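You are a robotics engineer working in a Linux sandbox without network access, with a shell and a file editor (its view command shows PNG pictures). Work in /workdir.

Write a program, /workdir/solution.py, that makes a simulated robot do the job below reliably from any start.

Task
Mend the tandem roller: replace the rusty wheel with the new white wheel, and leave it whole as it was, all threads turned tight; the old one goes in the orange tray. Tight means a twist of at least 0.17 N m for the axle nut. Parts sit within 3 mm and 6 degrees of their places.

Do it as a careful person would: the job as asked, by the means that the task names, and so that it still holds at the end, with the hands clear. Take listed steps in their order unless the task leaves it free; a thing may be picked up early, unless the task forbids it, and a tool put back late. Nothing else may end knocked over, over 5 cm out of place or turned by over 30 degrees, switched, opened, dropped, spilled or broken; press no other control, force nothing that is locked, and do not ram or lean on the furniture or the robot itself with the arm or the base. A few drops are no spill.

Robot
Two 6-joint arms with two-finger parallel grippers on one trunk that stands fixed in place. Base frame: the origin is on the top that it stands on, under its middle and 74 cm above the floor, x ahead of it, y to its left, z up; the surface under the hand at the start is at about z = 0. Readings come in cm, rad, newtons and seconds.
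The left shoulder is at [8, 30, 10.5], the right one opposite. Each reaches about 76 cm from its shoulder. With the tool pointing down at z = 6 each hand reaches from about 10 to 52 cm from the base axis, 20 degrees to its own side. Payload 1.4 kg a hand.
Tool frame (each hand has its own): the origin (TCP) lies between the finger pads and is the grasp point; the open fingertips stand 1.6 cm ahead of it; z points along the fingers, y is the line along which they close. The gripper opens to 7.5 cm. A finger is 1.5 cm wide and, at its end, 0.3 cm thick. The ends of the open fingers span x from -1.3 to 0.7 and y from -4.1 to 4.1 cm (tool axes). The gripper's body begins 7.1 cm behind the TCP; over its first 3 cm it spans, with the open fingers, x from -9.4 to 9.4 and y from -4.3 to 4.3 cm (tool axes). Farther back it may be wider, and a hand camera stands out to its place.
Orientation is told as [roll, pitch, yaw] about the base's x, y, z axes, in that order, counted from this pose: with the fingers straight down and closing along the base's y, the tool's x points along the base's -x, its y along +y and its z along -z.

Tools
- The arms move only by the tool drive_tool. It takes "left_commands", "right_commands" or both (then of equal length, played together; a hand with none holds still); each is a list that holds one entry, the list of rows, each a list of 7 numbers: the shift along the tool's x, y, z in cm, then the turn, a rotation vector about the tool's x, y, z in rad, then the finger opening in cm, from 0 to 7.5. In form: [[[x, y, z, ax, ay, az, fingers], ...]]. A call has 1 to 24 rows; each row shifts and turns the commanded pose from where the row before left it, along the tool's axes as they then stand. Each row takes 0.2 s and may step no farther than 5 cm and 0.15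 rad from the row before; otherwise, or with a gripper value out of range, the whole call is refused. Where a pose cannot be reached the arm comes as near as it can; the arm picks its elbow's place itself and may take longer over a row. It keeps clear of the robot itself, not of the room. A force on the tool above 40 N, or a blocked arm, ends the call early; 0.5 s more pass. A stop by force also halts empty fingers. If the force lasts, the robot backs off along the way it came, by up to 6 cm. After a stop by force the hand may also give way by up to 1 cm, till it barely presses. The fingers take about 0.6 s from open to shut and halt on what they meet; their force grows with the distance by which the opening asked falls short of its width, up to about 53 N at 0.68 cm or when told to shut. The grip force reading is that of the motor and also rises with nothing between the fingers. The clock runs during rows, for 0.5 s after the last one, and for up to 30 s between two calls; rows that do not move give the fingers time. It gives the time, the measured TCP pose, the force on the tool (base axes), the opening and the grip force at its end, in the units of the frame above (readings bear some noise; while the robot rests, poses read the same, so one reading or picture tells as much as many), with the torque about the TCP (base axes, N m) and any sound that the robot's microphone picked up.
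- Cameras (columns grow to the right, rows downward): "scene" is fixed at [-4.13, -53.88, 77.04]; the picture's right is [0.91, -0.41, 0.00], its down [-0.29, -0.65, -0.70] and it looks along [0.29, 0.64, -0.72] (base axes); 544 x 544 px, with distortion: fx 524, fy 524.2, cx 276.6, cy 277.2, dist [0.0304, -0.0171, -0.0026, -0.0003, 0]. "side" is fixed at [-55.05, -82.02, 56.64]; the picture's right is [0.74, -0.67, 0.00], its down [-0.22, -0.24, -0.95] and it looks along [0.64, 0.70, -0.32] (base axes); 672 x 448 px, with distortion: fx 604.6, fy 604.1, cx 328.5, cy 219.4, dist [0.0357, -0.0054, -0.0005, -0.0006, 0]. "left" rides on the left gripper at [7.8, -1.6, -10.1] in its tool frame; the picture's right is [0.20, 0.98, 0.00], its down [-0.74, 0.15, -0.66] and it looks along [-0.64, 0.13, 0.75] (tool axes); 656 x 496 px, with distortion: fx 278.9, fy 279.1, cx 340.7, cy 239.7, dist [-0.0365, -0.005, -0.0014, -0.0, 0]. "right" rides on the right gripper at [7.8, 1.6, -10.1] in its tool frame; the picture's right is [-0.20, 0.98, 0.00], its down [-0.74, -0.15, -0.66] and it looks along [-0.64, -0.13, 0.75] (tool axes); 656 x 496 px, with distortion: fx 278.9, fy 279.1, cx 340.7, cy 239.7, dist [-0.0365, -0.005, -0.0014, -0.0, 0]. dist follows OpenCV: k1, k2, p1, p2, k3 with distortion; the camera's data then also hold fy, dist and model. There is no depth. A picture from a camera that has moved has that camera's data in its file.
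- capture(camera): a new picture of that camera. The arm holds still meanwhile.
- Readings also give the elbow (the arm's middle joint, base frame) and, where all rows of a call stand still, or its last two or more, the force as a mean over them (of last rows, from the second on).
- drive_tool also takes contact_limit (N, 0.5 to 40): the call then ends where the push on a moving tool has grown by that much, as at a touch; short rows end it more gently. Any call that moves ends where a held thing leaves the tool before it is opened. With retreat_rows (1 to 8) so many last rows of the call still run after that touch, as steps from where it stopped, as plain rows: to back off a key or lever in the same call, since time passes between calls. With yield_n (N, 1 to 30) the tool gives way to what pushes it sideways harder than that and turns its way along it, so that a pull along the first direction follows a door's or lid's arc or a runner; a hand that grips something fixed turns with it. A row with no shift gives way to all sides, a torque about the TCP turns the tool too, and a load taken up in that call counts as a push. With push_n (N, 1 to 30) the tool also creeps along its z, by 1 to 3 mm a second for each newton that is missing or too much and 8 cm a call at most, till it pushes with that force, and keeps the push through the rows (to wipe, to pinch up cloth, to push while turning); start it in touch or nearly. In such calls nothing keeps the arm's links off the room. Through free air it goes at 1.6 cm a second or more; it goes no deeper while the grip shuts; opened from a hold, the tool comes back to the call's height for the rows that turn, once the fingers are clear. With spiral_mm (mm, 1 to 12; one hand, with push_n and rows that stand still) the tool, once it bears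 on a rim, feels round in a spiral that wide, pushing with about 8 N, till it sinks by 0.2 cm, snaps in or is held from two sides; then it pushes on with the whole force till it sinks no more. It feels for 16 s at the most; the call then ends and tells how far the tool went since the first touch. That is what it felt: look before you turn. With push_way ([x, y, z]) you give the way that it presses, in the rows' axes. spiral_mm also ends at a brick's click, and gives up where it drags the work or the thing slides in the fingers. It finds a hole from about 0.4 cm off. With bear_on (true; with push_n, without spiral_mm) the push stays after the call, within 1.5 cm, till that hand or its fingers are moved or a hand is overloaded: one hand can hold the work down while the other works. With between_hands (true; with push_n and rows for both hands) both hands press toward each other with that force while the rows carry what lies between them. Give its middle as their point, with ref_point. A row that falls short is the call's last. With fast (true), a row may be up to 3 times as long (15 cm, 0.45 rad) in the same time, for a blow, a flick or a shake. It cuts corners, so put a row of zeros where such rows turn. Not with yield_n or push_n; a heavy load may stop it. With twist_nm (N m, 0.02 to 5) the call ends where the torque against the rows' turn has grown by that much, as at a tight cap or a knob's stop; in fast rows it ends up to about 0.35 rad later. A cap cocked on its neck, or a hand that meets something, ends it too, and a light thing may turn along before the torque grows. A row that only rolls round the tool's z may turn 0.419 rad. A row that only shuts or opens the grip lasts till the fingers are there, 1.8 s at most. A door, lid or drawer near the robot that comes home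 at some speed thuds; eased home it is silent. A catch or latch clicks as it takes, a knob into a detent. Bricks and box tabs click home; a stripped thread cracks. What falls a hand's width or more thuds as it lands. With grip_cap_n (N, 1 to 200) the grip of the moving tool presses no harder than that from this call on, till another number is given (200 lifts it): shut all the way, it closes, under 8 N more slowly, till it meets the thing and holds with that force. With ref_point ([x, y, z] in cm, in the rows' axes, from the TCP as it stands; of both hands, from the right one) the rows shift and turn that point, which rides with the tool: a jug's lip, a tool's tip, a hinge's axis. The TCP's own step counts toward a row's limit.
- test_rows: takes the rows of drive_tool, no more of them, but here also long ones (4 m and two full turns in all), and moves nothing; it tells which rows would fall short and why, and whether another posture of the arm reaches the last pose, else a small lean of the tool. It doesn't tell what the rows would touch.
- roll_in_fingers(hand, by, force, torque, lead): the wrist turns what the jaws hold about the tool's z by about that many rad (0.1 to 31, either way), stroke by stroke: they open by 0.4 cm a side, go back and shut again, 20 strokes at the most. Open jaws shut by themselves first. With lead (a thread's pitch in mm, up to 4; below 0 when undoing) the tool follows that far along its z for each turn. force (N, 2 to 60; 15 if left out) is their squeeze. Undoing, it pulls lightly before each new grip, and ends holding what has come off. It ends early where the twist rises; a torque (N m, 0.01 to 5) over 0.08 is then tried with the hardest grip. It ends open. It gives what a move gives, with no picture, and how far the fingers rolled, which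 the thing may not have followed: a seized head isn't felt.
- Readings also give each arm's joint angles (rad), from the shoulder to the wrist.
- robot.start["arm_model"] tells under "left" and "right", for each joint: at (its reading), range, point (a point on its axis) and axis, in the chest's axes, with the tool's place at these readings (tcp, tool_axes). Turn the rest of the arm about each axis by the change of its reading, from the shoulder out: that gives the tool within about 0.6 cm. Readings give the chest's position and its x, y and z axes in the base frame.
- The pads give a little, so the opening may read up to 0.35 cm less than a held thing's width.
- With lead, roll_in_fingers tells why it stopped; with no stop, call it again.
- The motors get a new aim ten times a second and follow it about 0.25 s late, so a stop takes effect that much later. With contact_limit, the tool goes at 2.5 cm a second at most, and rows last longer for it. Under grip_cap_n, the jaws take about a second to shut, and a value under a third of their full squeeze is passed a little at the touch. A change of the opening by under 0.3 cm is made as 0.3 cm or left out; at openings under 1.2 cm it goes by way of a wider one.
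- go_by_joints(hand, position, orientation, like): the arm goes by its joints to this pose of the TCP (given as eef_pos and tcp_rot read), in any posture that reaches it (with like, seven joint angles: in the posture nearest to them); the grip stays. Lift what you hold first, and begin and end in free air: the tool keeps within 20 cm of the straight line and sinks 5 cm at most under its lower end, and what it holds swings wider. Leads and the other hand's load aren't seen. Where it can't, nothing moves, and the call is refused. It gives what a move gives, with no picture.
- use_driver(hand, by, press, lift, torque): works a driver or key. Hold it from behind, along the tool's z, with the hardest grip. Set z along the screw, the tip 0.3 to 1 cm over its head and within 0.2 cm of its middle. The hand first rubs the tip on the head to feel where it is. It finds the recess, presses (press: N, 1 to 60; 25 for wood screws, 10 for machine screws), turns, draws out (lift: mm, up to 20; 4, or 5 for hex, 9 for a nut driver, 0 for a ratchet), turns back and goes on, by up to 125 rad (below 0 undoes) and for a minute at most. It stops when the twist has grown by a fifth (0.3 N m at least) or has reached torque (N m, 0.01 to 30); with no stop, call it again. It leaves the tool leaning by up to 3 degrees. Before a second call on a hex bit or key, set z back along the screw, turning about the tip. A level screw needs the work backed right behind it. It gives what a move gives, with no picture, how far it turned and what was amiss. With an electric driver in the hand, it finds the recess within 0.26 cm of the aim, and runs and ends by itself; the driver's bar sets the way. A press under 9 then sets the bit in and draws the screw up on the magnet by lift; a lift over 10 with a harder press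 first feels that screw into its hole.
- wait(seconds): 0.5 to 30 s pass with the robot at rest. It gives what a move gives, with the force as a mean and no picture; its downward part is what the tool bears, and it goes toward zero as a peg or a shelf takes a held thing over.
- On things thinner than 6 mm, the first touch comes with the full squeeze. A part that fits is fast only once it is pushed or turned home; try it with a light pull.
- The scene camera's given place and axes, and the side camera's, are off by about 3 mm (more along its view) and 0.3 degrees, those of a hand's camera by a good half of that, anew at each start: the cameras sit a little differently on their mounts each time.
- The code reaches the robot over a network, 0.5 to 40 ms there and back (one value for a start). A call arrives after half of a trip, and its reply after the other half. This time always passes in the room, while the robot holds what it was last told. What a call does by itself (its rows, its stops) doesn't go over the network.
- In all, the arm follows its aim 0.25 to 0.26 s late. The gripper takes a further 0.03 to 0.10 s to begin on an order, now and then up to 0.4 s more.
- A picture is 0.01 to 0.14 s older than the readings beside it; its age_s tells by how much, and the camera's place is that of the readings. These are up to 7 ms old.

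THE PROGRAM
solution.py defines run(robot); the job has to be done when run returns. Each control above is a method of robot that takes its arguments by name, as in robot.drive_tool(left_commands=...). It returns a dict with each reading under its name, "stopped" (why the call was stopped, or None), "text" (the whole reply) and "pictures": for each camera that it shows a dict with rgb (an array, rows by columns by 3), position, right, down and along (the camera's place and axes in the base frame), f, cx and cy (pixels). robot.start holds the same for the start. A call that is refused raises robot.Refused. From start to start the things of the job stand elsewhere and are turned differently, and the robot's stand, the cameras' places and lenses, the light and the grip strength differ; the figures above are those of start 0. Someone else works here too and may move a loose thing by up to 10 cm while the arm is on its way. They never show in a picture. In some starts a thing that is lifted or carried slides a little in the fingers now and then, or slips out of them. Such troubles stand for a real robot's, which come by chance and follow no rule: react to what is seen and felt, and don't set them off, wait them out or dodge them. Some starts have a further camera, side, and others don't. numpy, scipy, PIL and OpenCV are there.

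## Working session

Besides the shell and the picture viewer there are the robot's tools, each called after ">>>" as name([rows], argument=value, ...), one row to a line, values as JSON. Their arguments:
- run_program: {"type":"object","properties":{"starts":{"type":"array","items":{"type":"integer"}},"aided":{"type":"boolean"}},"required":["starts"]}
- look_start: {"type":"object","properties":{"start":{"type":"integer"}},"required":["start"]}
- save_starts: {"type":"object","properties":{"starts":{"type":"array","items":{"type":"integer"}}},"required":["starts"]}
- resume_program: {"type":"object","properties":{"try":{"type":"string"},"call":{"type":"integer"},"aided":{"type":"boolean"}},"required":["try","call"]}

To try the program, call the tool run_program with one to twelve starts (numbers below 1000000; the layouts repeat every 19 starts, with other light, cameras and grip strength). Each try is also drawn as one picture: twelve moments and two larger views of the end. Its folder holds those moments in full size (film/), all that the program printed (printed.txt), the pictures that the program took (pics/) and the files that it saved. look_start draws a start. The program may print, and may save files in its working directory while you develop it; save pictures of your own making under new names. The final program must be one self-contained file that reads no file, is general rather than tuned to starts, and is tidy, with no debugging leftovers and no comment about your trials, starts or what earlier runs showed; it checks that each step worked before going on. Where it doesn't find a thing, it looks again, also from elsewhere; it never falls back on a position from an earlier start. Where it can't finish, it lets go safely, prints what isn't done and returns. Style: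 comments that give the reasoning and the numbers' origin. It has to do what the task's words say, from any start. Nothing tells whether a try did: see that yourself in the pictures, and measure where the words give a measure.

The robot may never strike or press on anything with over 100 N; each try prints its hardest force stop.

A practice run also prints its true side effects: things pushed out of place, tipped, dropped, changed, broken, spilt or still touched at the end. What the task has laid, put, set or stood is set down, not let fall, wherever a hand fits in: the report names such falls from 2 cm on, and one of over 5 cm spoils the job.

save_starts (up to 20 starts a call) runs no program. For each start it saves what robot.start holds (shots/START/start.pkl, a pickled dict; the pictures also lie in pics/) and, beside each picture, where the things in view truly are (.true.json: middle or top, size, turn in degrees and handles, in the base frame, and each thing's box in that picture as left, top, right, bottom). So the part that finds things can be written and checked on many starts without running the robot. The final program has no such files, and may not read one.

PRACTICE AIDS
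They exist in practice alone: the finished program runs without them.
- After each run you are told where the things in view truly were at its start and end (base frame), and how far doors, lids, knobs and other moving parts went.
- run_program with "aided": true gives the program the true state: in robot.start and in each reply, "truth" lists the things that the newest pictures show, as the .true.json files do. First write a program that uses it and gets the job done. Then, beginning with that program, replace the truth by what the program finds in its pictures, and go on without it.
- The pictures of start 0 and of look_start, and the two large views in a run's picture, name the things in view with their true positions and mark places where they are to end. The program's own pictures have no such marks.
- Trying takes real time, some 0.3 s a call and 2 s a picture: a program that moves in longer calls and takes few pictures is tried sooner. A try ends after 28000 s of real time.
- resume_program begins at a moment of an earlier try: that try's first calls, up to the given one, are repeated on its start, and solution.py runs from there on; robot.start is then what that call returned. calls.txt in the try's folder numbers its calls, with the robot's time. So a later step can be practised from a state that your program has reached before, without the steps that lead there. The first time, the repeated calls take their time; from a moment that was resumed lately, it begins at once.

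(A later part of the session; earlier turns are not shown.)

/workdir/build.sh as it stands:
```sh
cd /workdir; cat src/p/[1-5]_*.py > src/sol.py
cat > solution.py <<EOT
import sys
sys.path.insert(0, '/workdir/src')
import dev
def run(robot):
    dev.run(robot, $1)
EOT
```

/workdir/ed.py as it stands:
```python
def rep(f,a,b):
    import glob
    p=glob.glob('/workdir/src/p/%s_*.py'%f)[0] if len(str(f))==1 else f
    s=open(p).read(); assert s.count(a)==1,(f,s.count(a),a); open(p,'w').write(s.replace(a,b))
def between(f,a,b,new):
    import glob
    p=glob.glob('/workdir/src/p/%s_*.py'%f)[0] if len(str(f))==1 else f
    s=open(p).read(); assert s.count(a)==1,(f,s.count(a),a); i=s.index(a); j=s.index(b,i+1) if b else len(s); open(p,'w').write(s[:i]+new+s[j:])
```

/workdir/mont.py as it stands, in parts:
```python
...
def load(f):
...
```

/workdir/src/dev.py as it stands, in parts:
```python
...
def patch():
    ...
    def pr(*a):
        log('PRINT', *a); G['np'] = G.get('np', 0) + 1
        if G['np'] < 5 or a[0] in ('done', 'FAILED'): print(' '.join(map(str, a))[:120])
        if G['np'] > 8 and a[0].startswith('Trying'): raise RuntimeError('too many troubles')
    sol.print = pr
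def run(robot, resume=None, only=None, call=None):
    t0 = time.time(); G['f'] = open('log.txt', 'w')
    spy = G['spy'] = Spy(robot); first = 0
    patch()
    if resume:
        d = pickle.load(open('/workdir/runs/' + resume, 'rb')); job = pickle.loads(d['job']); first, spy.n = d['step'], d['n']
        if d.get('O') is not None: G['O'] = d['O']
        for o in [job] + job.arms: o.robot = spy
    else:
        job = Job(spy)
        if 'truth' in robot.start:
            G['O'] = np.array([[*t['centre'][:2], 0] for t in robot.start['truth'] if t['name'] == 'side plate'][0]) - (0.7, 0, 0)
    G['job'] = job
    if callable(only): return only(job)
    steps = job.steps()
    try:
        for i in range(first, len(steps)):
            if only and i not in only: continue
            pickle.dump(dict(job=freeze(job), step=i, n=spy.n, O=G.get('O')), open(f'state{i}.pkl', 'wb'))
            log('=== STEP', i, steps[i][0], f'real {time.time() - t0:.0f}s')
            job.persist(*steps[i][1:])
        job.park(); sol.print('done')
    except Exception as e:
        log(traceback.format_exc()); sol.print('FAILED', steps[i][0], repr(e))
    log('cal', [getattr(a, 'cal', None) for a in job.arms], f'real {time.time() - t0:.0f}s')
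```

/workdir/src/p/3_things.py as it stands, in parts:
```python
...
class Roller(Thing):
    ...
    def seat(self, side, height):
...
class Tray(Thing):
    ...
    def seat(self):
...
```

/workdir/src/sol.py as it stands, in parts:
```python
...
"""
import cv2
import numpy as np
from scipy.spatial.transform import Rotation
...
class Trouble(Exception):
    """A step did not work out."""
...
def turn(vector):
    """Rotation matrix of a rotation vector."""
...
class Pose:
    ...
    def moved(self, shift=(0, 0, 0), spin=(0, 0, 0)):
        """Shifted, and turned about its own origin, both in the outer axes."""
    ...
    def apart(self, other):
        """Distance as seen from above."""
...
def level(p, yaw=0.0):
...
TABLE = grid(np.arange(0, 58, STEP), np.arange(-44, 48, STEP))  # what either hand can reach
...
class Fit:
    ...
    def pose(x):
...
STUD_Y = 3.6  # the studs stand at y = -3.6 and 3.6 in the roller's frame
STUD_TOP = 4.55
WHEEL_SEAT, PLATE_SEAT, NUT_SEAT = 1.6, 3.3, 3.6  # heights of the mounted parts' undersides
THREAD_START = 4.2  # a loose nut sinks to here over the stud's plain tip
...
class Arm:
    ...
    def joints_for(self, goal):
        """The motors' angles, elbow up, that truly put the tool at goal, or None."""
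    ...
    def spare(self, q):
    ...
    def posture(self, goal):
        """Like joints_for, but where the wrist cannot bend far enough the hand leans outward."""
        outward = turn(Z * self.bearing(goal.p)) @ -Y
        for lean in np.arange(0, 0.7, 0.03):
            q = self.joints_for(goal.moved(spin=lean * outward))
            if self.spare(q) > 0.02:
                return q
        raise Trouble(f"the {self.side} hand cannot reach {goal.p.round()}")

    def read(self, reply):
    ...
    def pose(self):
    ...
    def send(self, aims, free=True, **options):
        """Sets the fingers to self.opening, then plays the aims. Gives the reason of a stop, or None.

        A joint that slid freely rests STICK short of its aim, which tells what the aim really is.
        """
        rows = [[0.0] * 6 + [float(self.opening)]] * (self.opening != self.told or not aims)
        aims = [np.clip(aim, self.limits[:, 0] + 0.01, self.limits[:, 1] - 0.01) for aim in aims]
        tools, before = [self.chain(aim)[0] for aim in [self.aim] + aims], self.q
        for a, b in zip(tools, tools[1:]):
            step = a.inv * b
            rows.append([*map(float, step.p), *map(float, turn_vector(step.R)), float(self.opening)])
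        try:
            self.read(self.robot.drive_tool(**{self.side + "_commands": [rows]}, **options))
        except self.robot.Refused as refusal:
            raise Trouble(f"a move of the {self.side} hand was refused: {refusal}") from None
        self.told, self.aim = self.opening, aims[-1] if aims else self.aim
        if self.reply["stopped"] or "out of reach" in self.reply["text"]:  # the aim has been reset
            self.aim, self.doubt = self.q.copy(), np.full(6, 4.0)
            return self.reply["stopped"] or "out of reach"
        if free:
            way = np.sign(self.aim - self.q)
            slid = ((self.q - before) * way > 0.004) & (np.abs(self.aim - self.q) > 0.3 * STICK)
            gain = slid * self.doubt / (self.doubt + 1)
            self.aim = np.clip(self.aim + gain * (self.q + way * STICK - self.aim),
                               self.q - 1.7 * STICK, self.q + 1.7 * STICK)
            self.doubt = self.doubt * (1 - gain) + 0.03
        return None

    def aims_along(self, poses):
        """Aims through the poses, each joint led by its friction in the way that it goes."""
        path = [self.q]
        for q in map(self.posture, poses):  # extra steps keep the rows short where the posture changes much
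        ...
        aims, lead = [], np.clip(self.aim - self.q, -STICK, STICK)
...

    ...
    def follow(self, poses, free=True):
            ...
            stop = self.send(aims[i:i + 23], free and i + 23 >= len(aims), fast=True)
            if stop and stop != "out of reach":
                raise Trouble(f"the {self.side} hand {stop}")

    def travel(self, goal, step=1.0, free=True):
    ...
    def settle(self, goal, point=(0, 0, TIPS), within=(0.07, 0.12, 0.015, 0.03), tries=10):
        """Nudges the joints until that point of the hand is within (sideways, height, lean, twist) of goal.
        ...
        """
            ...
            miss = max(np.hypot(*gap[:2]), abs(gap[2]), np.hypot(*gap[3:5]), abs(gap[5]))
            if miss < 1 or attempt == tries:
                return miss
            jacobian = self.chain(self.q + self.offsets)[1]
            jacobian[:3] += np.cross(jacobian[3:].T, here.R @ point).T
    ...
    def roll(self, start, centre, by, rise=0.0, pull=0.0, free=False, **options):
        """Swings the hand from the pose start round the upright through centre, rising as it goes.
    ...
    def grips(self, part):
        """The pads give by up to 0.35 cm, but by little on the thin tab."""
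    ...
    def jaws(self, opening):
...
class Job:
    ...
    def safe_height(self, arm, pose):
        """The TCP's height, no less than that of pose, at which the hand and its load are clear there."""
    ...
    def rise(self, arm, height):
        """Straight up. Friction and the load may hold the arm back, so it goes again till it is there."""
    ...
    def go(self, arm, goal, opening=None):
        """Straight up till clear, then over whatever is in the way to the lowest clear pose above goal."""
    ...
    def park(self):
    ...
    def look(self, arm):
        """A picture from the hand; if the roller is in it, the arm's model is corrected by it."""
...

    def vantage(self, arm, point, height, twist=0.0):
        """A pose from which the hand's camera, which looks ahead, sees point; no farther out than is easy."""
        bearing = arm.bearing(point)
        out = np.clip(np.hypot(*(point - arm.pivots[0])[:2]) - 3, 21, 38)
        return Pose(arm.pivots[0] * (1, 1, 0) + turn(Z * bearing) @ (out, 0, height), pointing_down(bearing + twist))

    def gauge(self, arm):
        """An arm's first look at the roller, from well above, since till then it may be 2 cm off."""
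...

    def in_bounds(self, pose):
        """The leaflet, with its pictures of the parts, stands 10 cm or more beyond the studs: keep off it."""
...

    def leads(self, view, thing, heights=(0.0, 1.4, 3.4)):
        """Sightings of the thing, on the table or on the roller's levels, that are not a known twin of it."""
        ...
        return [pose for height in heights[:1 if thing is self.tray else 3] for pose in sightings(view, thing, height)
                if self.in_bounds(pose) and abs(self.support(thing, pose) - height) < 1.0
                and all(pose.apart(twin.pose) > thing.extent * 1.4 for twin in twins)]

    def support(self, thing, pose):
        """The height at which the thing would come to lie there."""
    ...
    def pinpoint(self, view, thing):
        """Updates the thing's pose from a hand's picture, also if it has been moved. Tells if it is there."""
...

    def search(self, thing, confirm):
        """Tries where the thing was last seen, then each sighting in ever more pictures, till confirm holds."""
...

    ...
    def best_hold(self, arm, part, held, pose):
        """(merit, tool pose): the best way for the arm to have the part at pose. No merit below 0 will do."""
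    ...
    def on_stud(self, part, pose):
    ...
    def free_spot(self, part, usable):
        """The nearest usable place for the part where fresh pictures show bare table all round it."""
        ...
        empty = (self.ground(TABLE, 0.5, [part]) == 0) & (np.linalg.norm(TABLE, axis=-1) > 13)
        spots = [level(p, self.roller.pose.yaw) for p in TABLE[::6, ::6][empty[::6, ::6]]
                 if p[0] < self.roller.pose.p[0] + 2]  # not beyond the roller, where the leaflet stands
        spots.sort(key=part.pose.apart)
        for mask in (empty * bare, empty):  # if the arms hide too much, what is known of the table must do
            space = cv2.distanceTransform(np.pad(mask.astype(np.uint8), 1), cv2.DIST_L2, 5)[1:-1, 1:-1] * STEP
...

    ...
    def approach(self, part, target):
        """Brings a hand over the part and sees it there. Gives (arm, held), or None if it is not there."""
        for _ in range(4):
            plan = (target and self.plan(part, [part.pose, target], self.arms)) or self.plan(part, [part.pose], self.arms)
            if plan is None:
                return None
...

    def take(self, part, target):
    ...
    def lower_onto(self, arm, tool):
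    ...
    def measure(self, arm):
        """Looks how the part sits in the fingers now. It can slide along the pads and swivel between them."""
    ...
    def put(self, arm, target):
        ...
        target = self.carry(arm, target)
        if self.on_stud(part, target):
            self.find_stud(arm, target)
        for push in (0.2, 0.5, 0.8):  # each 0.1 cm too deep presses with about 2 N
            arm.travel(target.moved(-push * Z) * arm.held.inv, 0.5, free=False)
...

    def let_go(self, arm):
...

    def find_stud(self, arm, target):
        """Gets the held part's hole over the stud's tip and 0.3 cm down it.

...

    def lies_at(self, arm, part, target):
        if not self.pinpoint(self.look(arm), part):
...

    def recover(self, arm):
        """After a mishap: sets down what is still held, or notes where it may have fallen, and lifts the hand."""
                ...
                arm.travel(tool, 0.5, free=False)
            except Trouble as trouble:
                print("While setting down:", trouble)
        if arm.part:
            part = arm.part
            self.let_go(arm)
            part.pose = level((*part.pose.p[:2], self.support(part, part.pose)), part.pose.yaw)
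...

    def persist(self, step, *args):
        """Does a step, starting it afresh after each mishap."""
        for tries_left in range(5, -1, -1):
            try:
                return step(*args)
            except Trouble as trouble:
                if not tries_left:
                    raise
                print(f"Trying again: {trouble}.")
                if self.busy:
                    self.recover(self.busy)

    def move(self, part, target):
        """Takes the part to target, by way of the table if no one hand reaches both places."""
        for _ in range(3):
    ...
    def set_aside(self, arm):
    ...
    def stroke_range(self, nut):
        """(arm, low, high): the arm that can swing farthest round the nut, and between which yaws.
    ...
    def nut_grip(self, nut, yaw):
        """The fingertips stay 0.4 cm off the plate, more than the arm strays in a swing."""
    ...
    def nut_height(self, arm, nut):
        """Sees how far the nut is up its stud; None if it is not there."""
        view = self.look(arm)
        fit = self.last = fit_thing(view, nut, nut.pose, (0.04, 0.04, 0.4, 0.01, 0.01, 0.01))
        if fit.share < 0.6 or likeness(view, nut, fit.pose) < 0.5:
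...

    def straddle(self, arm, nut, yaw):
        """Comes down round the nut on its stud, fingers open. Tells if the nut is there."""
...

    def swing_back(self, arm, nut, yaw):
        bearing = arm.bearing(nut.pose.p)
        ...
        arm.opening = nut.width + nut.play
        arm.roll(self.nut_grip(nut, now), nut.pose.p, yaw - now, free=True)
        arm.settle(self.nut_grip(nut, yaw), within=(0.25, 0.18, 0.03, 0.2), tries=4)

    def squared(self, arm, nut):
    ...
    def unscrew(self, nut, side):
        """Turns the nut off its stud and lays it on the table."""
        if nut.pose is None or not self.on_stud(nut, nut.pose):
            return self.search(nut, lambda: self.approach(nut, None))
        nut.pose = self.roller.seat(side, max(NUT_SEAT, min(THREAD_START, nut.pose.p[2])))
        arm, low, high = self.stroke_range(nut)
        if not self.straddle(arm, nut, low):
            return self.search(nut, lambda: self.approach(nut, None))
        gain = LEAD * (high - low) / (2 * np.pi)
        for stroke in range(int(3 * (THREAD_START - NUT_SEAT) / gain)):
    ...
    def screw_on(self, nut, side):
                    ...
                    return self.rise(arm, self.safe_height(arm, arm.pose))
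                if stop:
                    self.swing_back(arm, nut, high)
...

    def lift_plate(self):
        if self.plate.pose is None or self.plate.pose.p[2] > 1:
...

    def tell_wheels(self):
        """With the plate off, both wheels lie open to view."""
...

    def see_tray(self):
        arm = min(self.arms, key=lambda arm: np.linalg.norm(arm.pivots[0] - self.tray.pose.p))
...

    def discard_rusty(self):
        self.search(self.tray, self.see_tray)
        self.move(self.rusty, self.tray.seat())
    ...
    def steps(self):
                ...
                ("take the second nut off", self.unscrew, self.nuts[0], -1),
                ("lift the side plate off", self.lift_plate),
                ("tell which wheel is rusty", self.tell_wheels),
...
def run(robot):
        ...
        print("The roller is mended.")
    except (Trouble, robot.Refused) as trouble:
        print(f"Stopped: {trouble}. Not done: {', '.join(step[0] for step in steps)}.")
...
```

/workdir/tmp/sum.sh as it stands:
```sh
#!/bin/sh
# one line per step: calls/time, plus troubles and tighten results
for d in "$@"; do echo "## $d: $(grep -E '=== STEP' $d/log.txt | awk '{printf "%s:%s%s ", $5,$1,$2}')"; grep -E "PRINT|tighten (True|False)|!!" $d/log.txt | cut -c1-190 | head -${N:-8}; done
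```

```bash
cd /workdir && cat > tmp/e1.py <<'EOF'
import sys; sys.path.insert(0,'/workdir')
from ed import *
rep(5,"(0.04, 0.04, 0.4, 0.01, 0.01, 0.01))","(0.2, 0.2, 0.4, 0.01, 0.01, 0.01))")
# arm
rep(4,"""        outward = turn(Z * self.bearing(goal.p)) @ -Y
        for lean in np.arange(0, 0.7, 0.03):
            q = self.joints_for(goal.moved(spin=lean * outward))
            if self.spare(q) > 0.02:
                return q""","""        outward = turn(Z * self.bearing(goal.p)) @ -Y
        for least in (0.02, -0.05):  # the second round lets an arm that stands at a joint's end get away
            for lean in np.arange(0, 0.7, 0.03):
                q = self.joints_for(goal.moved(spin=lean * outward))
                if self.spare(q) > least:
                    return q""")
rep(4,"""        if self.reply["stopped"] or "out of reach" in self.reply["text"]:  # the aim has been reset
            self.aim, self.doubt = self.q.copy(), np.full(6, 4.0)
            return self.reply["stopped"] or "out of reach"
""","""        if self.reply["stopped"]:  # a stop sets the aim to where the arm is
            self.aim, self.doubt = self.q.copy(), np.full(6, 4.0)
            return self.reply["stopped"]
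        if "out of reach" in self.reply["text"]:
            self.anchor()
            raise Trouble(f"a move of the {self.side} hand fell short")
""")
rep(4,"""    def aims_along(self, poses):""","""    def anchor(self):
        \"\"\"After a row that fell short the aim is unknown; a move by the joints to where the arm is sets it anew.\"\"\"
        position, orientation, like = (self.reply[self.side + key] for key in ("_eef_pos", "_tcp_rot", "_joint angles"))
        with suppress(self.robot.Refused):
            self.read(self.robot.go_by_joints(hand=self.side, position=position, orientation=orientation, like=like))
        self.aim, self.doubt = self.q.copy(), np.full(6, 4.0)

    def aims_along(self, poses):""")
rep(1,"import cv2\n","from contextlib import suppress\n\nimport cv2\n")
rep(4,"""            if stop and stop != "out of reach":""","""            if stop:""")
rep(4,"""            if miss < 1 or attempt == tries:
                return miss
""","""            if miss < 1 or attempt == tries or np.abs(gap * allowed / (1.5, 1.5, 1.5, 0.3, 0.3, 0.6)).max() > 1:
                return miss  # the last: too far off for a nudge
""")
rep(5,"""        arm.roll(self.nut_grip(nut, now), nut.pose.p, yaw - now, free=True)
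        arm.settle(self.nut_grip(nut, yaw), within=(0.25, 0.18, 0.03, 0.2), tries=4)
""","""        stop = arm.roll(self.nut_grip(nut, now), nut.pose.p, yaw - now, free=True)
        if stop or arm.settle(self.nut_grip(nut, yaw), within=(0.25, 0.18, 0.03, 0.2), tries=4) > 3:
            raise Trouble("the open fingers caught on something")
""")
# insertion
rep(5,"""        if self.on_stud(part, target):
            self.find_stud(arm, target)
""","""        if self.on_stud(part, target):
            self.feed(arm, target)
""")
between(5,"    def find_stud(self","    def lies_at(",'''    def feed(self, arm, target):
        """Lowers the held part over its stud in short steps, with a picture after each.

        The arm strays up to 0.3 cm in a descent, twice what the chamfers take up. So where the part stalls, on
        the stud's tip or on its shoulder, it is stirred in a widening circle under a light push.
        """
        part, stir = arm.part, 0.0
        holes = np.outer((-1, 1) if part is self.plate else (0,), Y * STUD_Y)
        entry = target.moved(Z * (STUD_TOP + 0.25 - target.p[2]))
        arm.travel(entry * arm.held.inv, 0.5)
        for _ in range(3):
            arm.settle(entry * arm.held.inv, arm.held.p, (0.09, 0.15, 0.015, 0.015 if part is self.plate else 0.1), 5)
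            self.measure(arm)
            if np.abs(part.pose(holes) - entry(holes))[:, :2].max() < 0.12:
                break
        for _ in range(12):
            left = part.pose(holes)[:, 2].max() - target.p[2]
            if left < 0.18:
                return
            goal = target.moved(Z * max(left - (0.4 if stir else 0.7), -0.3)) * arm.held.inv
            ring = [goal.moved(stir * turn(Z * angle) @ X) for angle in np.linspace(0, 2.5 * np.pi, 16)] + [goal]
            arm.follow(arm.between(arm.pose, goal, 0.25) + ring * bool(stir), free=False)
            self.measure(arm)
            sunk = left - (part.pose(holes)[:, 2].max() - target.p[2])
            stir = 0.0 if sunk > 0.3 else min(stir + 0.15, 0.45)
        raise Trouble(f"the {part.name} does not go on the stud")

''')
# search bound
between(5,"    def in_bounds(self","    def leads(",'''    def beyond(self, pose):
        """How far pose lies behind the studs. The leaflet, with pictures of the parts, may stand from 8 cm on."""
        return pose.p[0] - self.roller.pose.p[0]

''')
rep(5,"if self.in_bounds(pose) and abs","if self.beyond(pose) < 14 and abs")
rep(5,"""        spots = [level(p, self.roller.pose.yaw) for p in TABLE[::6, ::6][empty[::6, ::6]]
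                 if p[0] < self.roller.pose.p[0] + 2]  # not beyond the roller, where the leaflet stands
        spots.sort(key=part.pose.apart)
""","""        spots = [level(p, self.roller.pose.yaw) for p in TABLE[::6, ::6][empty[::6, ::6]]]
        spots = sorted((spot for spot in spots if self.beyond(spot) < 2), key=part.pose.apart)
""")
rep(5,'''    def vantage(self, arm, point, height, twist=0.0):
        """A pose from which the hand's camera, which looks ahead, sees point; no farther out than is easy."""
        bearing = arm.bearing(point)
        out = np.clip(np.hypot(*(point - arm.pivots[0])[:2]) - 3, 21, 38)
''','''    def vantage(self, arm, point, height, twist=0.0, short=3.0):
        """A pose short of point from which the hand's camera, which looks ahead, sees it; within easy reach."""
        bearing = arm.bearing(point)
        out = np.clip(np.hypot(*(point - arm.pivots[0])[:2]) - short, 21, 38)
''')
between(5,"    def see_tray(self","    def discard_rusty(","")
rep(5,"self.search(self.tray, self.see_tray)","self.search(self.tray, lambda: self.inspect(self.tray))")
rep(5,"    def search(self, thing, confirm):",'''    def inspect(self, thing):
        """Pinpoints the thing from a distance, with the hand no farther out than the roller."""
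        arm = min(self.arms, key=lambda arm: np.linalg.norm(arm.pivots[0] - thing.pose.p) - 3 * (arm is self.busy))
        self.gauge(arm)
        self.go(arm, self.vantage(arm, thing.pose.p, 9, short=max(3.0, self.beyond(thing.pose))), 7.5)
        return self.pinpoint(self.look(arm), thing)

    def search(self, thing, confirm):''')
rep(5,'''        """Brings a hand over the part and sees it there. Gives (arm, held), or None if it is not there."""
''','''        """Brings a hand over the part and sees it there. Gives (arm, held), or None if it is not there."""
        if self.beyond(part.pose) > 5 and not self.inspect(part):  # it may be only a picture in the leaflet
            return None
''')
# unscrew re-entry
rep(5,'''        if nut.pose is None or not self.on_stud(nut, nut.pose):
            return self.search(nut, lambda: self.approach(nut, None))
        nut.pose = self.roller.seat(side, max(NUT_SEAT, min(THREAD_START, nut.pose.p[2])))
        arm, low, high = self.stroke_range(nut)
        if not self.straddle(arm, nut, low):
            return self.search(nut, lambda: self.approach(nut, None))
''','''        if not self.threaded(nut, side):
            self.search(nut, lambda: self.approach(nut, None))
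            if not self.threaded(nut, side):
                return self.clear_away(nut)
        arm, low, high = self.stroke_range(nut)
        self.straddle(arm, nut, low)
''')
rep(5,'''        if nut.pose is None or not self.on_stud(nut, nut.pose):
            self.move(nut, self.roller.seat(side, THREAD_START))
        arm, low, high = self.stroke_range(nut)
        if not self.straddle(arm, nut, high):
            nut.pose = None
            raise Trouble("the nut is not on its stud")
''','''        if nut.pose is None:
            self.search(nut, lambda: self.approach(nut, None))
        if not self.threaded(nut, side):
            self.move(nut, self.roller.seat(side, THREAD_START))
        arm, low, high = self.stroke_range(nut)
        self.straddle(arm, nut, high)
''')
between(5,"    def straddle(self","    def swing_back(",'''    def threaded(self, nut, side):
        """Tells if the nut was last seen upright on its stud, and if so centres it there."""
        if nut.pose is None or nut.pose.apart(self.roller.seat(side, 0)) > 0.5 or nut.pose.tilt > 0.2:
            return False
        nut.pose = self.roller.seat(side, np.clip(nut.pose.p[2], NUT_SEAT, THREAD_START))
        return True

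    def straddle(self, arm, nut, yaw):
        """Sees that the nut is on its stud, at need from a second side, and comes down round it, fingers open."""
        self.gauge(arm)
        for heading in (yaw, arm.bearing(nut.pose.p)):
            self.go(arm, self.nut_grip(nut, heading), nut.width + nut.play)
            if self.nut_height(arm, nut) is not None:
                return self.lower_onto(arm, self.nut_grip(nut, yaw))
        nut.pose = None
        raise Trouble("the nut is not to be seen on its stud")

''')
between(5,"    def lift_plate(self","    def tell_wheels(",'''    def clear_away(self, part):
        """Lays the part on the table, unless it is seen to lie there."""
        if part.pose is None or part.pose.p[2] < 0.5:
            self.search(part, lambda: self.approach(part, None))
        if part.pose.p[2] > 0.5:
            self.set_aside(self.take(part, None))

''')
rep(5,'("lift the side plate off", self.lift_plate)','("lift the side plate off", self.clear_away, self.plate)')
between(5,"    except (Trouble, robot.Refused) as trouble:",None,'''    except Trouble as trouble:
        print(f"Stopped: {trouble}. Not done: {', '.join(step[0] for step in steps)}.")
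    with suppress(Trouble):
        job.park()
''')
between(5,"    def persist(self","    def move(",'''    def persist(self, step, *args):
        """Does a step, starting it afresh after each mishap. Either way the hands end empty."""
        for tries_left in range(5, -1, -1):
            try:
                return step(*args)
            except Trouble as trouble:
                print(f"Trouble: {trouble}.")
                if self.busy:
                    with suppress(Trouble):
                        self.recover(self.busy)
                if not tries_left:
                    raise

''')
rep('/workdir/src/dev.py',"a[0].startswith('Trying')","a[0].startswith('Trouble')")
EOF
python3 tmp/e1.py && sh build.sh "" && python3 -c "import sys; sys.path.insert(0,'src'); import sol" && for s in 0 1 2 3 4 5; do python3 - <<EOF
import pickle,glob
print($s,[(f[-5],pickle.load(open(f,'rb'))['n']) for f in sorted(glob.glob('runs/015_start$s/state*.pkl'))])
EOF
done
```

```text
0 [('0', 0), ('1', 1), ('2', 54), ('3', 118), ('4', 134), ('5', 135), ('6', 155), ('7', 193), ('8', 244), ('9', 310)]
1 [('0', 0), ('1', 1), ('2', 49), ('3', 106), ('4', 122), ('5', 123), ('6', 146), ('7', 183), ('8', 217), ('9', 304)]
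2 [('0', 0), ('1', 1), ('2', 32), ('3', 74)]
3 [('0', 0), ('1', 1), ('2', 42), ('3', 98), ('4', 118), ('5', 119), ('6', 141), ('7', 205), ('8', 249), ('9', 319)]
4 [('0', 0), ('1', 1), ('2', 42), ('3', 79), ('4', 96), ('5', 97), ('6', 121)]
5 [('0', 0), ('1', 1), ('2', 47), ('3', 93), ('4', 109), ('5', 110), ('6', 131)]
```

```bash
cd /workdir && cat > tmp/e2.py <<'EOF'
import sys; sys.path.insert(0,'/workdir')
from ed import *
between(5,"    def recover(self","    def persist(",'''    def recover(self, arm):
        """After a mishap: sets down what is still held, or notes where it may have fallen, and lifts the hand."""
        part = arm.part
        if part is None:
            arm.jaws(min(max(arm.opening, arm.width + 1.2, 2.5), 7.5))
            return self.rise(arm, self.safe_height(arm, arm.pose))
        part.pose = arm.pose * arm.held
        if arm.grips(part):
            with suppress(Trouble):
                spot = self.free_spot(part, lambda spot: self.best_hold(arm, part, arm.held, spot)[0] > 0)
                self.go(arm, self.best_hold(arm, part, arm.held, spot)[1])
            with suppress(Trouble):  # wherever it has got to, down till it stands
                pose = arm.pose * arm.held
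                arm.travel(arm.pose.moved(Z * (self.support(part, pose) - 0.2 - pose.p[2])), 0.5, free=False)
        self.let_go(arm)
        part.pose = level((*part.pose.p[:2], self.support(part, part.pose)), part.pose.yaw)

''')
EOF
python3 tmp/e2.py && sh build.sh "" && python3 -c "import sys; sys.path.insert(0,'src'); import sol"
```

```text
(no output)
```

>>> run_program(starts=[0,2,4,5,6,7], aided=true)

```text
start 0: the program ran to its end; ended at 716 s after 395 calls; force stops 0; side effects: none; picture: runs/019_start0/film.png
truly, at the start (base frame, cm): white wheel middle [32.8, 4.6, 2.4], turned -90.0 degrees; white wheel middle [18.0, 23.2, 0.8], turned -49.0 degrees; side plate middle [33.5, 1.0, 4.1], turned -90.0 degrees; axle nut middle [32.8, 4.6, 4.2], turned -90.0 degrees; axle nut middle [32.8, -2.6, 4.2], turned -90.0 degrees; rusty wheel middle [32.8, -2.6, 2.4], turned -90.0 degrees; orange tray top [32.8, -22.5, 0.4], turned -90.0 degrees; orange tray middle [32.8, -22.5, 1.5], turned -90.0 degrees; plate gasket middle [35.8, -43.5, 2.0], turned 0.0 degrees; parts board middle [33.8, -46.5, 0.9], turned -90.0 degrees; plate nut middle [22.0, -40.7, 1.5], turned -90.0 degrees; backplate middle [35.8, -50.7, 2.1], turned 0.0 degrees; plate nut middle [22.0, -46.3, 1.5], turned -90.0 degrees; thumb turn middle [22.0, -52.1, 1.9], turned -90.0 degrees; leaflet middle [59.7, 1.9, 13.3], turned -90.0 degrees; door offcut middle [37.8, -69.0, 3.2], turned -90.0 degrees
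truly, at the end (base frame, cm): white wheel middle [32.8, 4.6, 2.4], turned -90.0 degrees; white wheel middle [32.8, -2.6, 2.4], turned -3.0 degrees; side plate middle [33.5, 1.1, 4.1], turned -90.0 degrees; axle nut middle [32.8, 4.6, 4.2], turned -44.0 degrees; axle nut middle [32.8, -2.6, 4.2], turned -119.0 degrees; rusty wheel middle [32.6, -22.6, 1.2], turned -135.0 degrees; orange tray top [32.8, -22.5, 0.4], turned -90.0 degrees; orange tray middle [32.8, -22.5, 1.5], turned -90.0 degrees; plate gasket middle [35.8, -43.5, 2.0], turned 0.0 degrees; parts board middle [33.8, -46.5, 0.9], turned -90.0 degrees; plate nut middle [22.0, -40.7, 1.5], turned -90.0 degrees; backplate middle [35.8, -50.7, 2.1], turned 0.0 degrees; plate nut middle [22.0, -46.3, 1.5], turned -90.0 degrees; thumb turn middle [22.0, -52.1, 1.9], turned -90.0 degrees; leaflet middle [59.7, 1.9, 13.3], turned -90.0 degrees; door offcut middle [37.8, -69.0, 3.2], turned -90.0 degrees
done

start 2: the program ran to its end; ended at 696 s after 358 calls; force stops 0; side effects: none; picture: runs/019_start2/film.png
truly, at the start (base frame, cm): white wheel middle [27.8, 4.6, 2.4], turned -90.0 degrees; white wheel middle [12.4, 9.2, 0.8], turned 175.0 degrees; side plate middle [28.5, 1.0, 4.1], turned -90.0 degrees; axle nut middle [27.8, 4.6, 4.2], turned -90.0 degrees; axle nut middle [27.8, -2.6, 4.2], turned -90.0 degrees; rusty wheel middle [27.8, -2.6, 2.4], turned -90.0 degrees; orange tray top [27.8, -22.5, 0.4], turned -90.0 degrees; orange tray middle [27.8, -22.5, 1.5], turned -90.0 degrees; leaflet middle [50.8, 13.8, 13.3], turned -90.0 degrees; plate gasket middle [30.8, -43.5, 2.0], turned 0.0 degrees; parts board middle [28.8, -46.5, 0.9], turned -90.0 degrees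; backplate middle [30.8, -50.7, 2.1], turned 0.0 degrees; plate nut middle [17.0, -40.7, 1.5], turned -90.0 degrees; plate nut middle [17.0, -46.3, 1.5], turned -90.0 degrees; door offcut middle [32.8, -69.0, 3.2], turned -90.0 degrees; leaflet middle [53.9, -69.0, 13.3], turned -90.0 degrees
truly, at the end (base frame, cm): white wheel middle [27.8, 4.6, 2.4], turned -90.0 degrees; white wheel middle [27.8, -2.6, 2.4], turned 160.0 degrees; side plate middle [28.5, 1.0, 4.1], turned -90.0 degrees; axle nut middle [27.8, 4.6, 4.2], turned -20.0 degrees; axle nut middle [27.8, -2.6, 4.2], turned -59.0 degrees; rusty wheel middle [27.7, -22.7, 1.2], turned -135.0 degrees; orange tray top [27.8, -22.5, 0.4], turned -90.0 degrees; orange tray middle [27.8, -22.5, 1.5], turned -90.0 degrees; leaflet middle [50.8, 13.8, 13.3], turned -90.0 degrees; plate gasket middle [30.8, -43.5, 2.0], turned 0.0 degrees; parts board middle [28.8, -46.5, 0.9], turned -90.0 degrees; backplate middle [30.8, -50.7, 2.1], turned 0.0 degrees; plate nut middle [17.0, -40.7, 1.5], turned -90.0 degrees; plate nut middle [17.0, -46.3, 1.5], turned -90.0 degrees; door offcut middle [32.8, -69.0, 3.2], turned -90.0 degrees; leaflet middle [53.9, -69.0, 13.3], turned -90.0 degrees
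Trouble: a move of the left hand fell short.
Trouble: a move of the left hand fell short.
Trouble: the fingers met something on their way down.
Trouble: a move of the right hand fell short.
done

start 4: the program ran to its end; ended at 644 s after 322 calls; force stops 0; side effects: none; picture: runs/019_start4/film.png
truly, at the start (base frame, cm): white wheel middle [32.8, 14.6, 2.4], turned -90.0 degrees; white wheel middle [42.8, 15.4, 0.8], turned -155.0 degrees; side plate middle [33.5, 11.0, 4.1], turned -90.0 degrees; axle nut middle [32.8, 14.6, 4.2], turned -90.0 degrees; axle nut middle [32.8, 7.4, 4.2], turned -90.0 degrees; rusty wheel middle [32.8, 7.4, 2.4], turned -90.0 degrees; orange tray top [32.8, -12.5, 0.4], turned -90.0 degrees; plate gasket middle [35.8, -33.5, 2.0], turned 0.0 degrees; parts board middle [33.8, -36.5, 0.9], turned -90.0 degrees; backplate middle [35.8, -40.7, 2.1], turned 0.0 degrees; plate nut middle [22.0, -30.7, 1.5], turned -90.0 degrees; leaflet middle [59.3, 19.6, 13.3], turned -91.0 degrees; orange tray middle [32.8, -12.5, 1.5], turned -90.0 degrees; plate nut middle [22.0, -36.3, 1.5], turned -90.0 degrees; thumb turn middle [22.0, -42.1, 1.9], turned -90.0 degrees; door offcut middle [37.8, -59.0, 3.2], turned -90.0 degrees
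truly, at the end (base frame, cm): white wheel middle [32.8, 14.6, 2.4], turned -90.0 degrees; white wheel middle [32.8, 7.5, 2.4], turned 160.0 degrees; side plate middle [33.5, 11.1, 4.1], turned -90.0 degrees; axle nut middle [32.8, 14.6, 4.2], turned -39.0 degrees; axle nut middle [32.8, 7.4, 4.2], turned -10.0 degrees; rusty wheel middle [32.6, -12.8, 1.2], turned -137.0 degrees; orange tray top [32.8, -12.5, 0.4], turned -90.0 degrees; plate gasket middle [35.8, -33.5, 2.0], turned 0.0 degrees; parts board middle [33.8, -36.5, 0.9], turned -90.0 degrees; backplate middle [35.8, -40.7, 2.1], turned 0.0 degrees; plate nut middle [22.0, -30.7, 1.5], turned -90.0 degrees; leaflet middle [59.3, 19.6, 13.3], turned -91.0 degrees; orange tray middle [32.8, -12.5, 1.5], turned -90.0 degrees; plate nut middle [22.0, -36.3, 1.5], turned -90.0 degrees; thumb turn middle [22.0, -42.1, 1.9], turned -90.0 degrees; door offcut middle [37.8, -59.0, 3.2], turned -90.0 degrees
Trouble: the rusty wheel cannot be set down as it is held.
done

start 5: the program ran to its end; ended at 735 s after 400 calls; force stops 0; side effects: none; picture: runs/019_start5/film.png
truly, at the start (base frame, cm): white wheel middle [27.8, 4.6, 2.4], turned -90.0 degrees; white wheel middle [35.9, 10.5, 0.8], turned 82.0 degrees; side plate middle [28.5, 1.0, 4.1], turned -90.0 degrees; axle nut middle [27.8, 4.6, 4.2], turned -90.0 degrees; axle nut middle [27.8, -2.6, 4.2], turned -90.0 degrees; rusty wheel middle [27.8, -2.6, 2.4], turned -90.0 degrees; orange tray top [27.8, -22.5, 0.4], turned -90.0 degrees; orange tray middle [27.8, -22.5, 1.5], turned -90.0 degrees; plate gasket middle [30.8, -43.5, 2.0], turned 0.0 degrees; parts board middle [28.8, -46.5, 0.9], turned -90.0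 degrees; backplate middle [30.8, -50.7, 2.1], turned 0.0 degrees; plate nut middle [17.0, -40.7, 1.5], turned -90.0 degrees; leaflet middle [53.2, 2.9, 13.3], turned -89.0 degrees; plate nut middle [17.0, -46.3, 1.5], turned -90.0 degrees; thumb turn middle [17.0, -52.1, 1.9], turned -90.0 degrees; door offcut middle [32.8, -69.0, 3.2], turned -90.0 degrees
truly, at the end (base frame, cm): white wheel middle [27.8, 4.6, 2.4], turned -90.0 degrees; white wheel middle [27.8, -2.6, 2.4], turned 36.0 degrees; side plate middle [28.6, 1.0, 4.1], turned -90.0 degrees; axle nut middle [27.8, 4.6, 4.2], turned -140.0 degrees; axle nut middle [27.8, -2.6, 4.2], turned -69.0 degrees; rusty wheel middle [27.6, -22.6, 1.2], turned -135.0 degrees; orange tray top [27.8, -22.5, 0.4], turned -90.0 degrees; orange tray middle [27.8, -22.5, 1.5], turned -90.0 degrees; plate gasket middle [30.8, -43.5, 2.0], turned 0.0 degrees; parts board middle [28.8, -46.5, 0.9], turned -90.0 degrees; backplate middle [30.8, -50.7, 2.1], turned 0.0 degrees; plate nut middle [17.0, -40.7, 1.5], turned -90.0 degrees; plate nut middle [17.0, -46.3, 1.5], turned -90.0 degrees; leaflet middle [53.2, 2.9, 13.3], turned -89.0 degrees; thumb turn middle [17.0, -52.1, 1.9], turned -90.0 degrees; door offcut middle [32.8, -69.0, 3.2], turned -90.0 degrees
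Trouble: a move of the right hand fell short.
Trouble: a move of the right hand fell short.
done

start 6: the program ran to its end; ended at 650 s after 342 calls; force stops 0; side effects: none; picture: runs/019_start6/film.png
truly, at the start (base frame, cm): white wheel middle [32.8, 4.6, 2.4], turned -90.0 degrees; white wheel middle [21.1, 6.3, 0.8], turned -80.0 degrees; side plate middle [33.5, 1.0, 4.1], turned -90.0 degrees; axle nut middle [32.8, 4.6, 4.2], turned -90.0 degrees; axle nut middle [32.8, -2.6, 4.2], turned -90.0 degrees; rusty wheel middle [32.8, -2.6, 2.4], turned -90.0 degrees; orange tray top [32.8, -22.5, 0.4], turned -90.0 degrees; orange tray middle [32.8, -22.5, 1.5], turned -90.0 degrees; plate gasket middle [35.8, -43.5, 2.0], turned 0.0 degrees; leaflet middle [53.9, 11.8, 13.3], turned -77.0 degrees; parts board middle [33.8, -46.5, 0.9], turned -90.0 degrees; plate nut middle [22.0, -40.7, 1.5], turned -90.0 degrees; backplate middle [35.8, -50.7, 2.1], turned 0.0 degrees; plate nut middle [22.0, -46.3, 1.5], turned -90.0 degrees; door offcut middle [37.8, -69.0, 3.2], turned -90.0 degrees; leaflet middle [58.9, -69.0, 13.3], turned -90.0 degrees
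truly, at the end (base frame, cm): white wheel middle [32.8, 4.6, 2.4], turned -90.0 degrees; white wheel middle [32.8, -2.6, 2.4], turned -96.0 degrees; side plate middle [33.6, 1.1, 4.1], turned -90.0 degrees; axle nut middle [32.8, 4.6, 4.2], turned -47.0 degrees; axle nut middle [32.8, -2.6, 4.2], turned 21.0 degrees; rusty wheel middle [32.7, -22.6, 1.2], turned -135.0 degrees; orange tray top [32.8, -22.5, 0.4], turned -90.0 degrees; orange tray middle [32.8, -22.5, 1.5], turned -90.0 degrees; leaflet middle [53.9, 11.8, 13.3], turned -77.0 degrees; plate gasket middle [35.8, -43.5, 2.0], turned 0.0 degrees; parts board middle [33.8, -46.5, 0.9], turned -90.0 degrees; plate nut middle [22.0, -40.7, 1.5], turned -90.0 degrees; backplate middle [35.8, -50.7, 2.1], turned 0.0 degrees; door offcut middle [37.8, -69.0, 3.2], turned -90.0 degrees; leaflet middle [58.9, -69.0, 13.3], turned -90.0 degrees
done

start 7: the program ran to its end; ended at 786 s after 421 calls; force stops 0; side effects: none; picture: runs/019_start7/film.png
truly, at the start (base frame, cm): white wheel middle [37.8, 4.6, 2.4], turned -90.0 degrees; white wheel middle [26.6, -4.2, 0.8], turned -7.0 degrees; side plate middle [38.5, 1.0, 4.1], turned -90.0 degrees; axle nut middle [37.8, 4.6, 4.2], turned -90.0 degrees; axle nut middle [37.8, -2.6, 4.2], turned -90.0 degrees; rusty wheel middle [37.8, -2.6, 2.4], turned -90.0 degrees; orange tray top [37.8, -22.5, 0.4], turned -90.0 degrees; orange tray middle [37.8, -22.5, 1.5], turned -90.0 degrees; plate gasket middle [40.8, -43.5, 2.0], turned 0.0 degrees; plate nut middle [27.0, -40.7, 1.5], turned -90.0 degrees; parts board middle [38.8, -46.5, 0.9], turned -90.0 degrees; backplate middle [40.8, -50.7, 2.1], turned 0.0 degrees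; plate nut middle [27.0, -46.3, 1.5], turned -90.0 degrees; thumb turn middle [27.0, -52.1, 1.9], turned -90.0 degrees; leaflet middle [60.5, -7.4, 13.3], turned -94.0 degrees; door offcut middle [42.8, -69.0, 3.2], turned -90.0 degrees
truly, at the end (base frame, cm): white wheel middle [37.8, 4.6, 2.4], turned -90.0 degrees; white wheel middle [37.8, -2.7, 2.4], turned 53.0 degrees; side plate middle [38.5, 1.1, 4.1], turned -89.0 degrees; axle nut middle [37.8, 4.6, 4.2], turned -51.0 degrees; axle nut middle [37.8, -2.6, 4.2], turned 8.0 degrees; rusty wheel middle [37.8, -22.6, 1.2], turned 165.0 degrees; orange tray top [37.8, -22.5, 0.4], turned -90.0 degrees; orange tray middle [37.8, -22.5, 1.5], turned -90.0 degrees; plate gasket middle [40.8, -43.5, 2.0], turned 0.0 degrees; plate nut middle [27.0, -40.7, 1.5], turned -90.0 degrees; parts board middle [38.8, -46.5, 0.9], turned -90.0 degrees; plate nut middle [27.0, -46.3, 1.5], turned -90.0 degrees; backplate middle [40.8, -50.7, 2.1], turned 0.0 degrees; thumb turn middle [27.0, -52.1, 1.9], turned -90.0 degrees; leaflet middle [60.5, -7.4, 13.3], turned -94.0 degrees; door offcut middle [42.8, -69.0, 3.2], turned -90.0 degrees
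Trouble: the new white wheel does not go on the stud.
done
```

```bash
cd /workdir && N=12 sh tmp/sum.sh runs/019_start*
```

```text
## runs/019_start0: 0:[00s] 1:[10s] 2:[68134s] 3:[125263s] 4:[143280s] 5:[144280s] 6:[164306s] 7:[196342s] 8:[229374s] 9:[315534s] 
[304 524s] !! ['stopped in row 7 (left hand): the torque grew by the amount asked; the commanded pose is now the measured one']
[313 532s] tighten True [0.   0.23 0.29 0.29]
[378 697s] !! ['stopped in row 7 (right hand): the torque grew by the amount asked; the commanded pose is now the measured one']
[392 710s] tighten True [0.   0.23 0.31 0.24 0.2  0.11 0.13 0.22 0.32 0.39]
[395 716s] PRINT done
## runs/019_start2: 0:[00s] 1:[10s] 2:[50127s] 3:[93245s] 4:[111263s] 5:[114268s] 6:[134291s] 7:[167322s] 8:[194349s] 9:[265512s] 
[29 94s] !! ["left hand out of reach, approached as far as the arm can: row 1 (row 1: the arm can't take that pose from this"]
[30 94s] PRINT Trouble: a move of the left hand fell short.
[247 491s] !! ['stopped in row 6 (left hand): the torque grew by the amount asked; the commanded pose is now the measured one']
[248 492s] !! ["left hand out of reach, approached as far as the arm can: row 1 (row 1: the arm can't take that pose from this"]
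[249 493s] PRINT Trouble: a move of the left hand fell short.
[255 501s] !! ['stopped in row 4 (left hand): the torque grew by the amount asked; the commanded pose is now the measured one']
[263 509s] tighten True [0.   0.14 0.22 0.27 0.27]
[296 550s] PRINT Trouble: the fingers met something on their way down.
[340 671s] !! ['stopped in row 7 (right hand): the torque grew by the amount asked; the commanded pose is now the measured one']
[341 673s] !! ["right hand out of reach, approached as far as the arm can: row 1 (row 1: the arm can't take that pose from thi"]
[342 673s] PRINT Trouble: a move of the right hand fell short.
[349 683s] !! ['stopped in row 3 (right hand): the torque grew by the amount asked; the commanded pose is now the measured one']
## runs/019_start4: 0:[00s] 1:[10s] 2:[42113s] 3:[82222s] 4:[99238s] 5:[100238s] 6:[146300s] 7:[179334s] 8:[205358s] 9:[265500s] 
[114 262s] PRINT Trouble: the rusty wheel cannot be set down as it is held.
[253 489s] !! ['stopped in row 4 (left hand): the torque grew by the amount asked; the commanded pose is now the measured one']
[263 498s] tighten True [0.   0.07 0.15 0.23 0.21 0.27 0.3 ]
[311 632s] !! ['stopped in row 6 (left hand): the torque grew by the amount asked; the commanded pose is now the measured one']
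[318 638s] tighten True [0.   0.25 0.27 0.37]
[322 644s] PRINT done
## runs/019_start5: 0:[00s] 1:[10s] 2:[42114s] 3:[91236s] 4:[109253s] 5:[110253s] 6:[131277s] 7:[168317s] 8:[193345s] 9:[268513s] 
[258 503s] !! ['stopped in row 6 (left hand): the torque grew by the amount asked; the commanded pose is now the measured one']
[266 510s] tighten True [0.   0.21 0.26 0.27 0.31]
[356 681s] !! ['stopped in row 5 (right hand): the torque grew by the amount asked; the commanded pose is now the measured one']
[362 687s] tighten True [0.   0.28 0.35]
[363 688s] !! ["right hand out of reach, approached as far as the arm can: row 1 (row 1: the arm can't take that pose from thi"]
[364 689s] PRINT Trouble: a move of the right hand fell short.
[371 700s] !! ['stopped in row 4 (right hand): the torque grew by the amount asked; the commanded pose is now the measured one']
[380 709s] tighten True [0.   0.14 0.12 0.15 0.31 0.4 ]
[381 710s] !! ["right hand out of reach, approached as far as the arm can: row 1 (row 1: the arm can't take that pose from thi"]
[382 711s] PRINT Trouble: a move of the right hand fell short.
[389 721s] !! ['stopped in row 3 (right hand): the torque grew by the amount asked; the commanded pose is now the measured one']
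[396 728s] tighten True [0.   0.31 0.37]
## runs/019_start6: 0:[00s] 1:[10s] 2:[45116s] 3:[101241s] 4:[119264s] 5:[120264s] 6:[141290s] 7:[172318s] 8:[198344s] 9:[264493s] 
[253 482s] !! ['stopped in row 4 (left hand): the torque grew by the amount asked; the commanded pose is now the measured one']
[262 491s] tighten True [0.   0.2  0.23 0.23 0.29 0.34]
[329 635s] !! ['stopped in row 7 (right hand): the torque grew by the amount asked; the commanded pose is now the measured one']
[338 643s] tighten True [0.   0.25 0.34 0.34]
[342 650s] PRINT done
## runs/019_start7: 0:[00s] 1:[10s] 2:[48120s] 3:[103246s] 4:[122265s] 5:[125270s] 6:[145297s] 7:[242420s] 8:[278452s] 9:[346618s] 
[199 374s] PRINT Trouble: the new white wheel does not go on the stud.
[333 605s] !! ['stopped in row 6 (left hand): the torque grew by the amount asked; the commanded pose is now the measured one']
[344 616s] tighten True [0.   0.2  0.23 0.15 0.23 0.26 0.27 0.29]
[408 771s] !! ['stopped in row 11 (right hand): the torque grew by the amount asked; the commanded pose is now the measured on']
[418 780s] tighten True [0.   0.23 0.25 0.33 0.35]
[421 786s] PRINT done
```

```bash
cd /workdir && d=runs/019_start2; sed -n '26,31p;246,250p' $d/calls.txt | cut -c1-330; grep -n -E "^\[(2[5-9]|30|24[5-9]) " $d/log.txt | cut -c1-200; echo; grep -E "^\[(28[5-9]|29[0-7]) " $d/log.txt | cut -c1-200; ls $d | grep -v pkl
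```

```text
26 87.2 s drive_tool
27 87.3 s capture
28 92.3 s drive_tool
29 93.6 s drive_tool
30 94.4 s go_by_joints
31 95.3 s drive_tool
246 488.2 s capture
247 490.6 s drive_tool
248 492.2 s drive_tool
249 492.9 s go_by_joints
250 493.7 s drive_tool
29:[25 83s]    roll 235 [-0.24  3.5   6.07] yaw 68 tilt 1.2 w 2.27 g 43.3 F [0.2, -1.2, -6.6] T -0.08 true [0.  3.6 4.1] tilt 0 yaw -14.0
30:[26 87s]    roll -234 [0.01 3.54 5.94] yaw -166 tilt 0.0 w 3.76 g 0.0 F [1.6, -4.8, 0.8] T 0.09 true [0.  3.6 4.1] tilt 0 yaw -14.0
31:[27 87s] look left 153 0.94 corr [0.01 0.02 0.03] [ 0.  -0.1  0. ] at [0.02 3.55 5.97] yaw -166 tilt 0.0 w 3.76
32:[27 87s]    height axle nut 54 0.96 [0.03 3.55 4.15] tilt 0.1 yaw 0.0  true [0.  3.6 4.1] tilt 0 yaw -14.0
33:[28 92s]    roll 235 [-0.22  3.56  6.01] yaw 68 tilt 1.0 w 2.29 g 48.3 F [-0.2, 1.3, -6.5] T -0.08 true [0.  3.6 4.2] tilt 0 yaw -140.0
34:[29 94s] !! ["left hand out of reach, approached as far as the arm can: row 1 (row 1: the arm can't take that pose from this"]
35:[30 94s] PRINT Trouble: a move of the left hand fell short.
36:[30 94s] RECOVER left None
275:[245 488s]    roll 234 [-0.04  3.62  5.57] yaw 69 tilt 0.1 w 3.76 g 0.0 F [2.9, -3.3, 0.5] T -0.03 true [0.  3.6 3.6] tilt 0 yaw 38.0
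276:[246 488s] look left 68 0.96 corr [-0.01 -0.01  0.02] [ 0. -0. -0.] at [-0.05  3.62  5.58] yaw 69 tilt 0.1 w 3.76
277:[246 488s]    height axle nut 56 1.0 [0.01 3.62 3.57] tilt 0.1 yaw -0.0  true [0.  3.6 3.6] tilt 0 yaw 38.0
278:[247 491s] !! ['stopped in row 6 (left hand): the torque grew by the amount asked; the commanded pose is now the measured one']
279:[247 491s]    roll -235 [0.1  3.68 5.6 ] yaw 15 tilt 0.6 w 2.29 g 48.3 F [4.5, -0.2, 2.7] T -0.28 true [0.  3.6 3.6] tilt 0 yaw -17.0
280:[248 492s] !! ["left hand out of reach, approached as far as the arm can: row 1 (row 1: the arm can't take that pose from this"]
281:[249 493s] PRINT Trouble: a move of the left hand fell short.
282:[249 493s] RECOVER left None

[285 531s]    travel [-0.   -3.4   5.95] -> [ 0.04 -3.54  6.08] yaw -90 tilt 1.2 w 2.29 g 44.2 F [2.6, -6.0, 3.4] T 0.05
[287 533s]    jaws 3.8 [ 0.01 -3.55  6.07] yaw -90 tilt 1.1 w 3.78 g 0.1 F [-0.9, 1.6, -0.4] T -0.01
[288 534s]    travel [ 0.01 -3.55  8.24] -> [ 0.02 -3.56  8.08] yaw -90 tilt 1.1 w 3.78 g 0.0 F [-1.0, 1.7, -2.7] T 0.03
[289 534s] look left 76 1.0 corr [ 0.05  0.   -0.1 ] [ 0.  -0.2 -0.1] at [ 0.07 -3.56  7.98] yaw -90 tilt 1.1 w 3.78
[289 534s]    seen axle nut 55 0.98 [ 0.02 -3.67  4.12] tilt 0.3 yaw -90.2 1.0 true [ 0.  -3.6  4.2] tilt 0 yaw -34.0
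[289 534s] go right [ 0.  -3.6  6.1] 169 tilt 0
[289 534s] go left [11.52 27.9  13.13] 0 tilt 1
[290 536s]    travel [ 0.07 -3.56  8.32] -> [ 0.15 -3.6   8.32] yaw -90 tilt 1.4 w 3.78 g 0.0 F [-0.3, 1.0, -1.7] T 0.0
[294 548s] look right 168 0.98 corr [ 0.13 -0.1   0.19] [-0.  -0.4 -0.4] at [ 0.02 -3.85  8.5 ] yaw 169 tilt 1.0 w 3.83
[294 548s]    height axle nut 55 0.98 [ 0.02 -3.57  4.18] tilt 0.1 yaw -90.3  true [ 0.  -3.6  4.2] tilt 0 yaw -34.0
[295 548s]    travel [ 0.  -3.6  8.5] -> [ 0.07 -3.97  8.3 ] yaw 169 tilt 0.7 w 3.83 g 0.0 F [-2.0, -2.7, -1.5] T -0.03
[296 550s]    travel [ 0.   -3.6   6.08] -> [-0.3  -4.28  7.  ] yaw 170 tilt 0.9 w 3.82 g 0.0 F [-0.4, -0.6, 10.0] T -0.01
[296 550s] PRINT Trouble: the fingers met something on their way down.
[296 550s] RECOVER right None
[297 552s]    jaws 5.02 [-0.15 -4.48  7.13] yaw 169 tilt 1.3 w 5.02 g 0.1 F [0.1, 0.3, 0.7] T 0.02
calls.txt
film
film.png
log.txt
pics
printed.txt
solution.py
```

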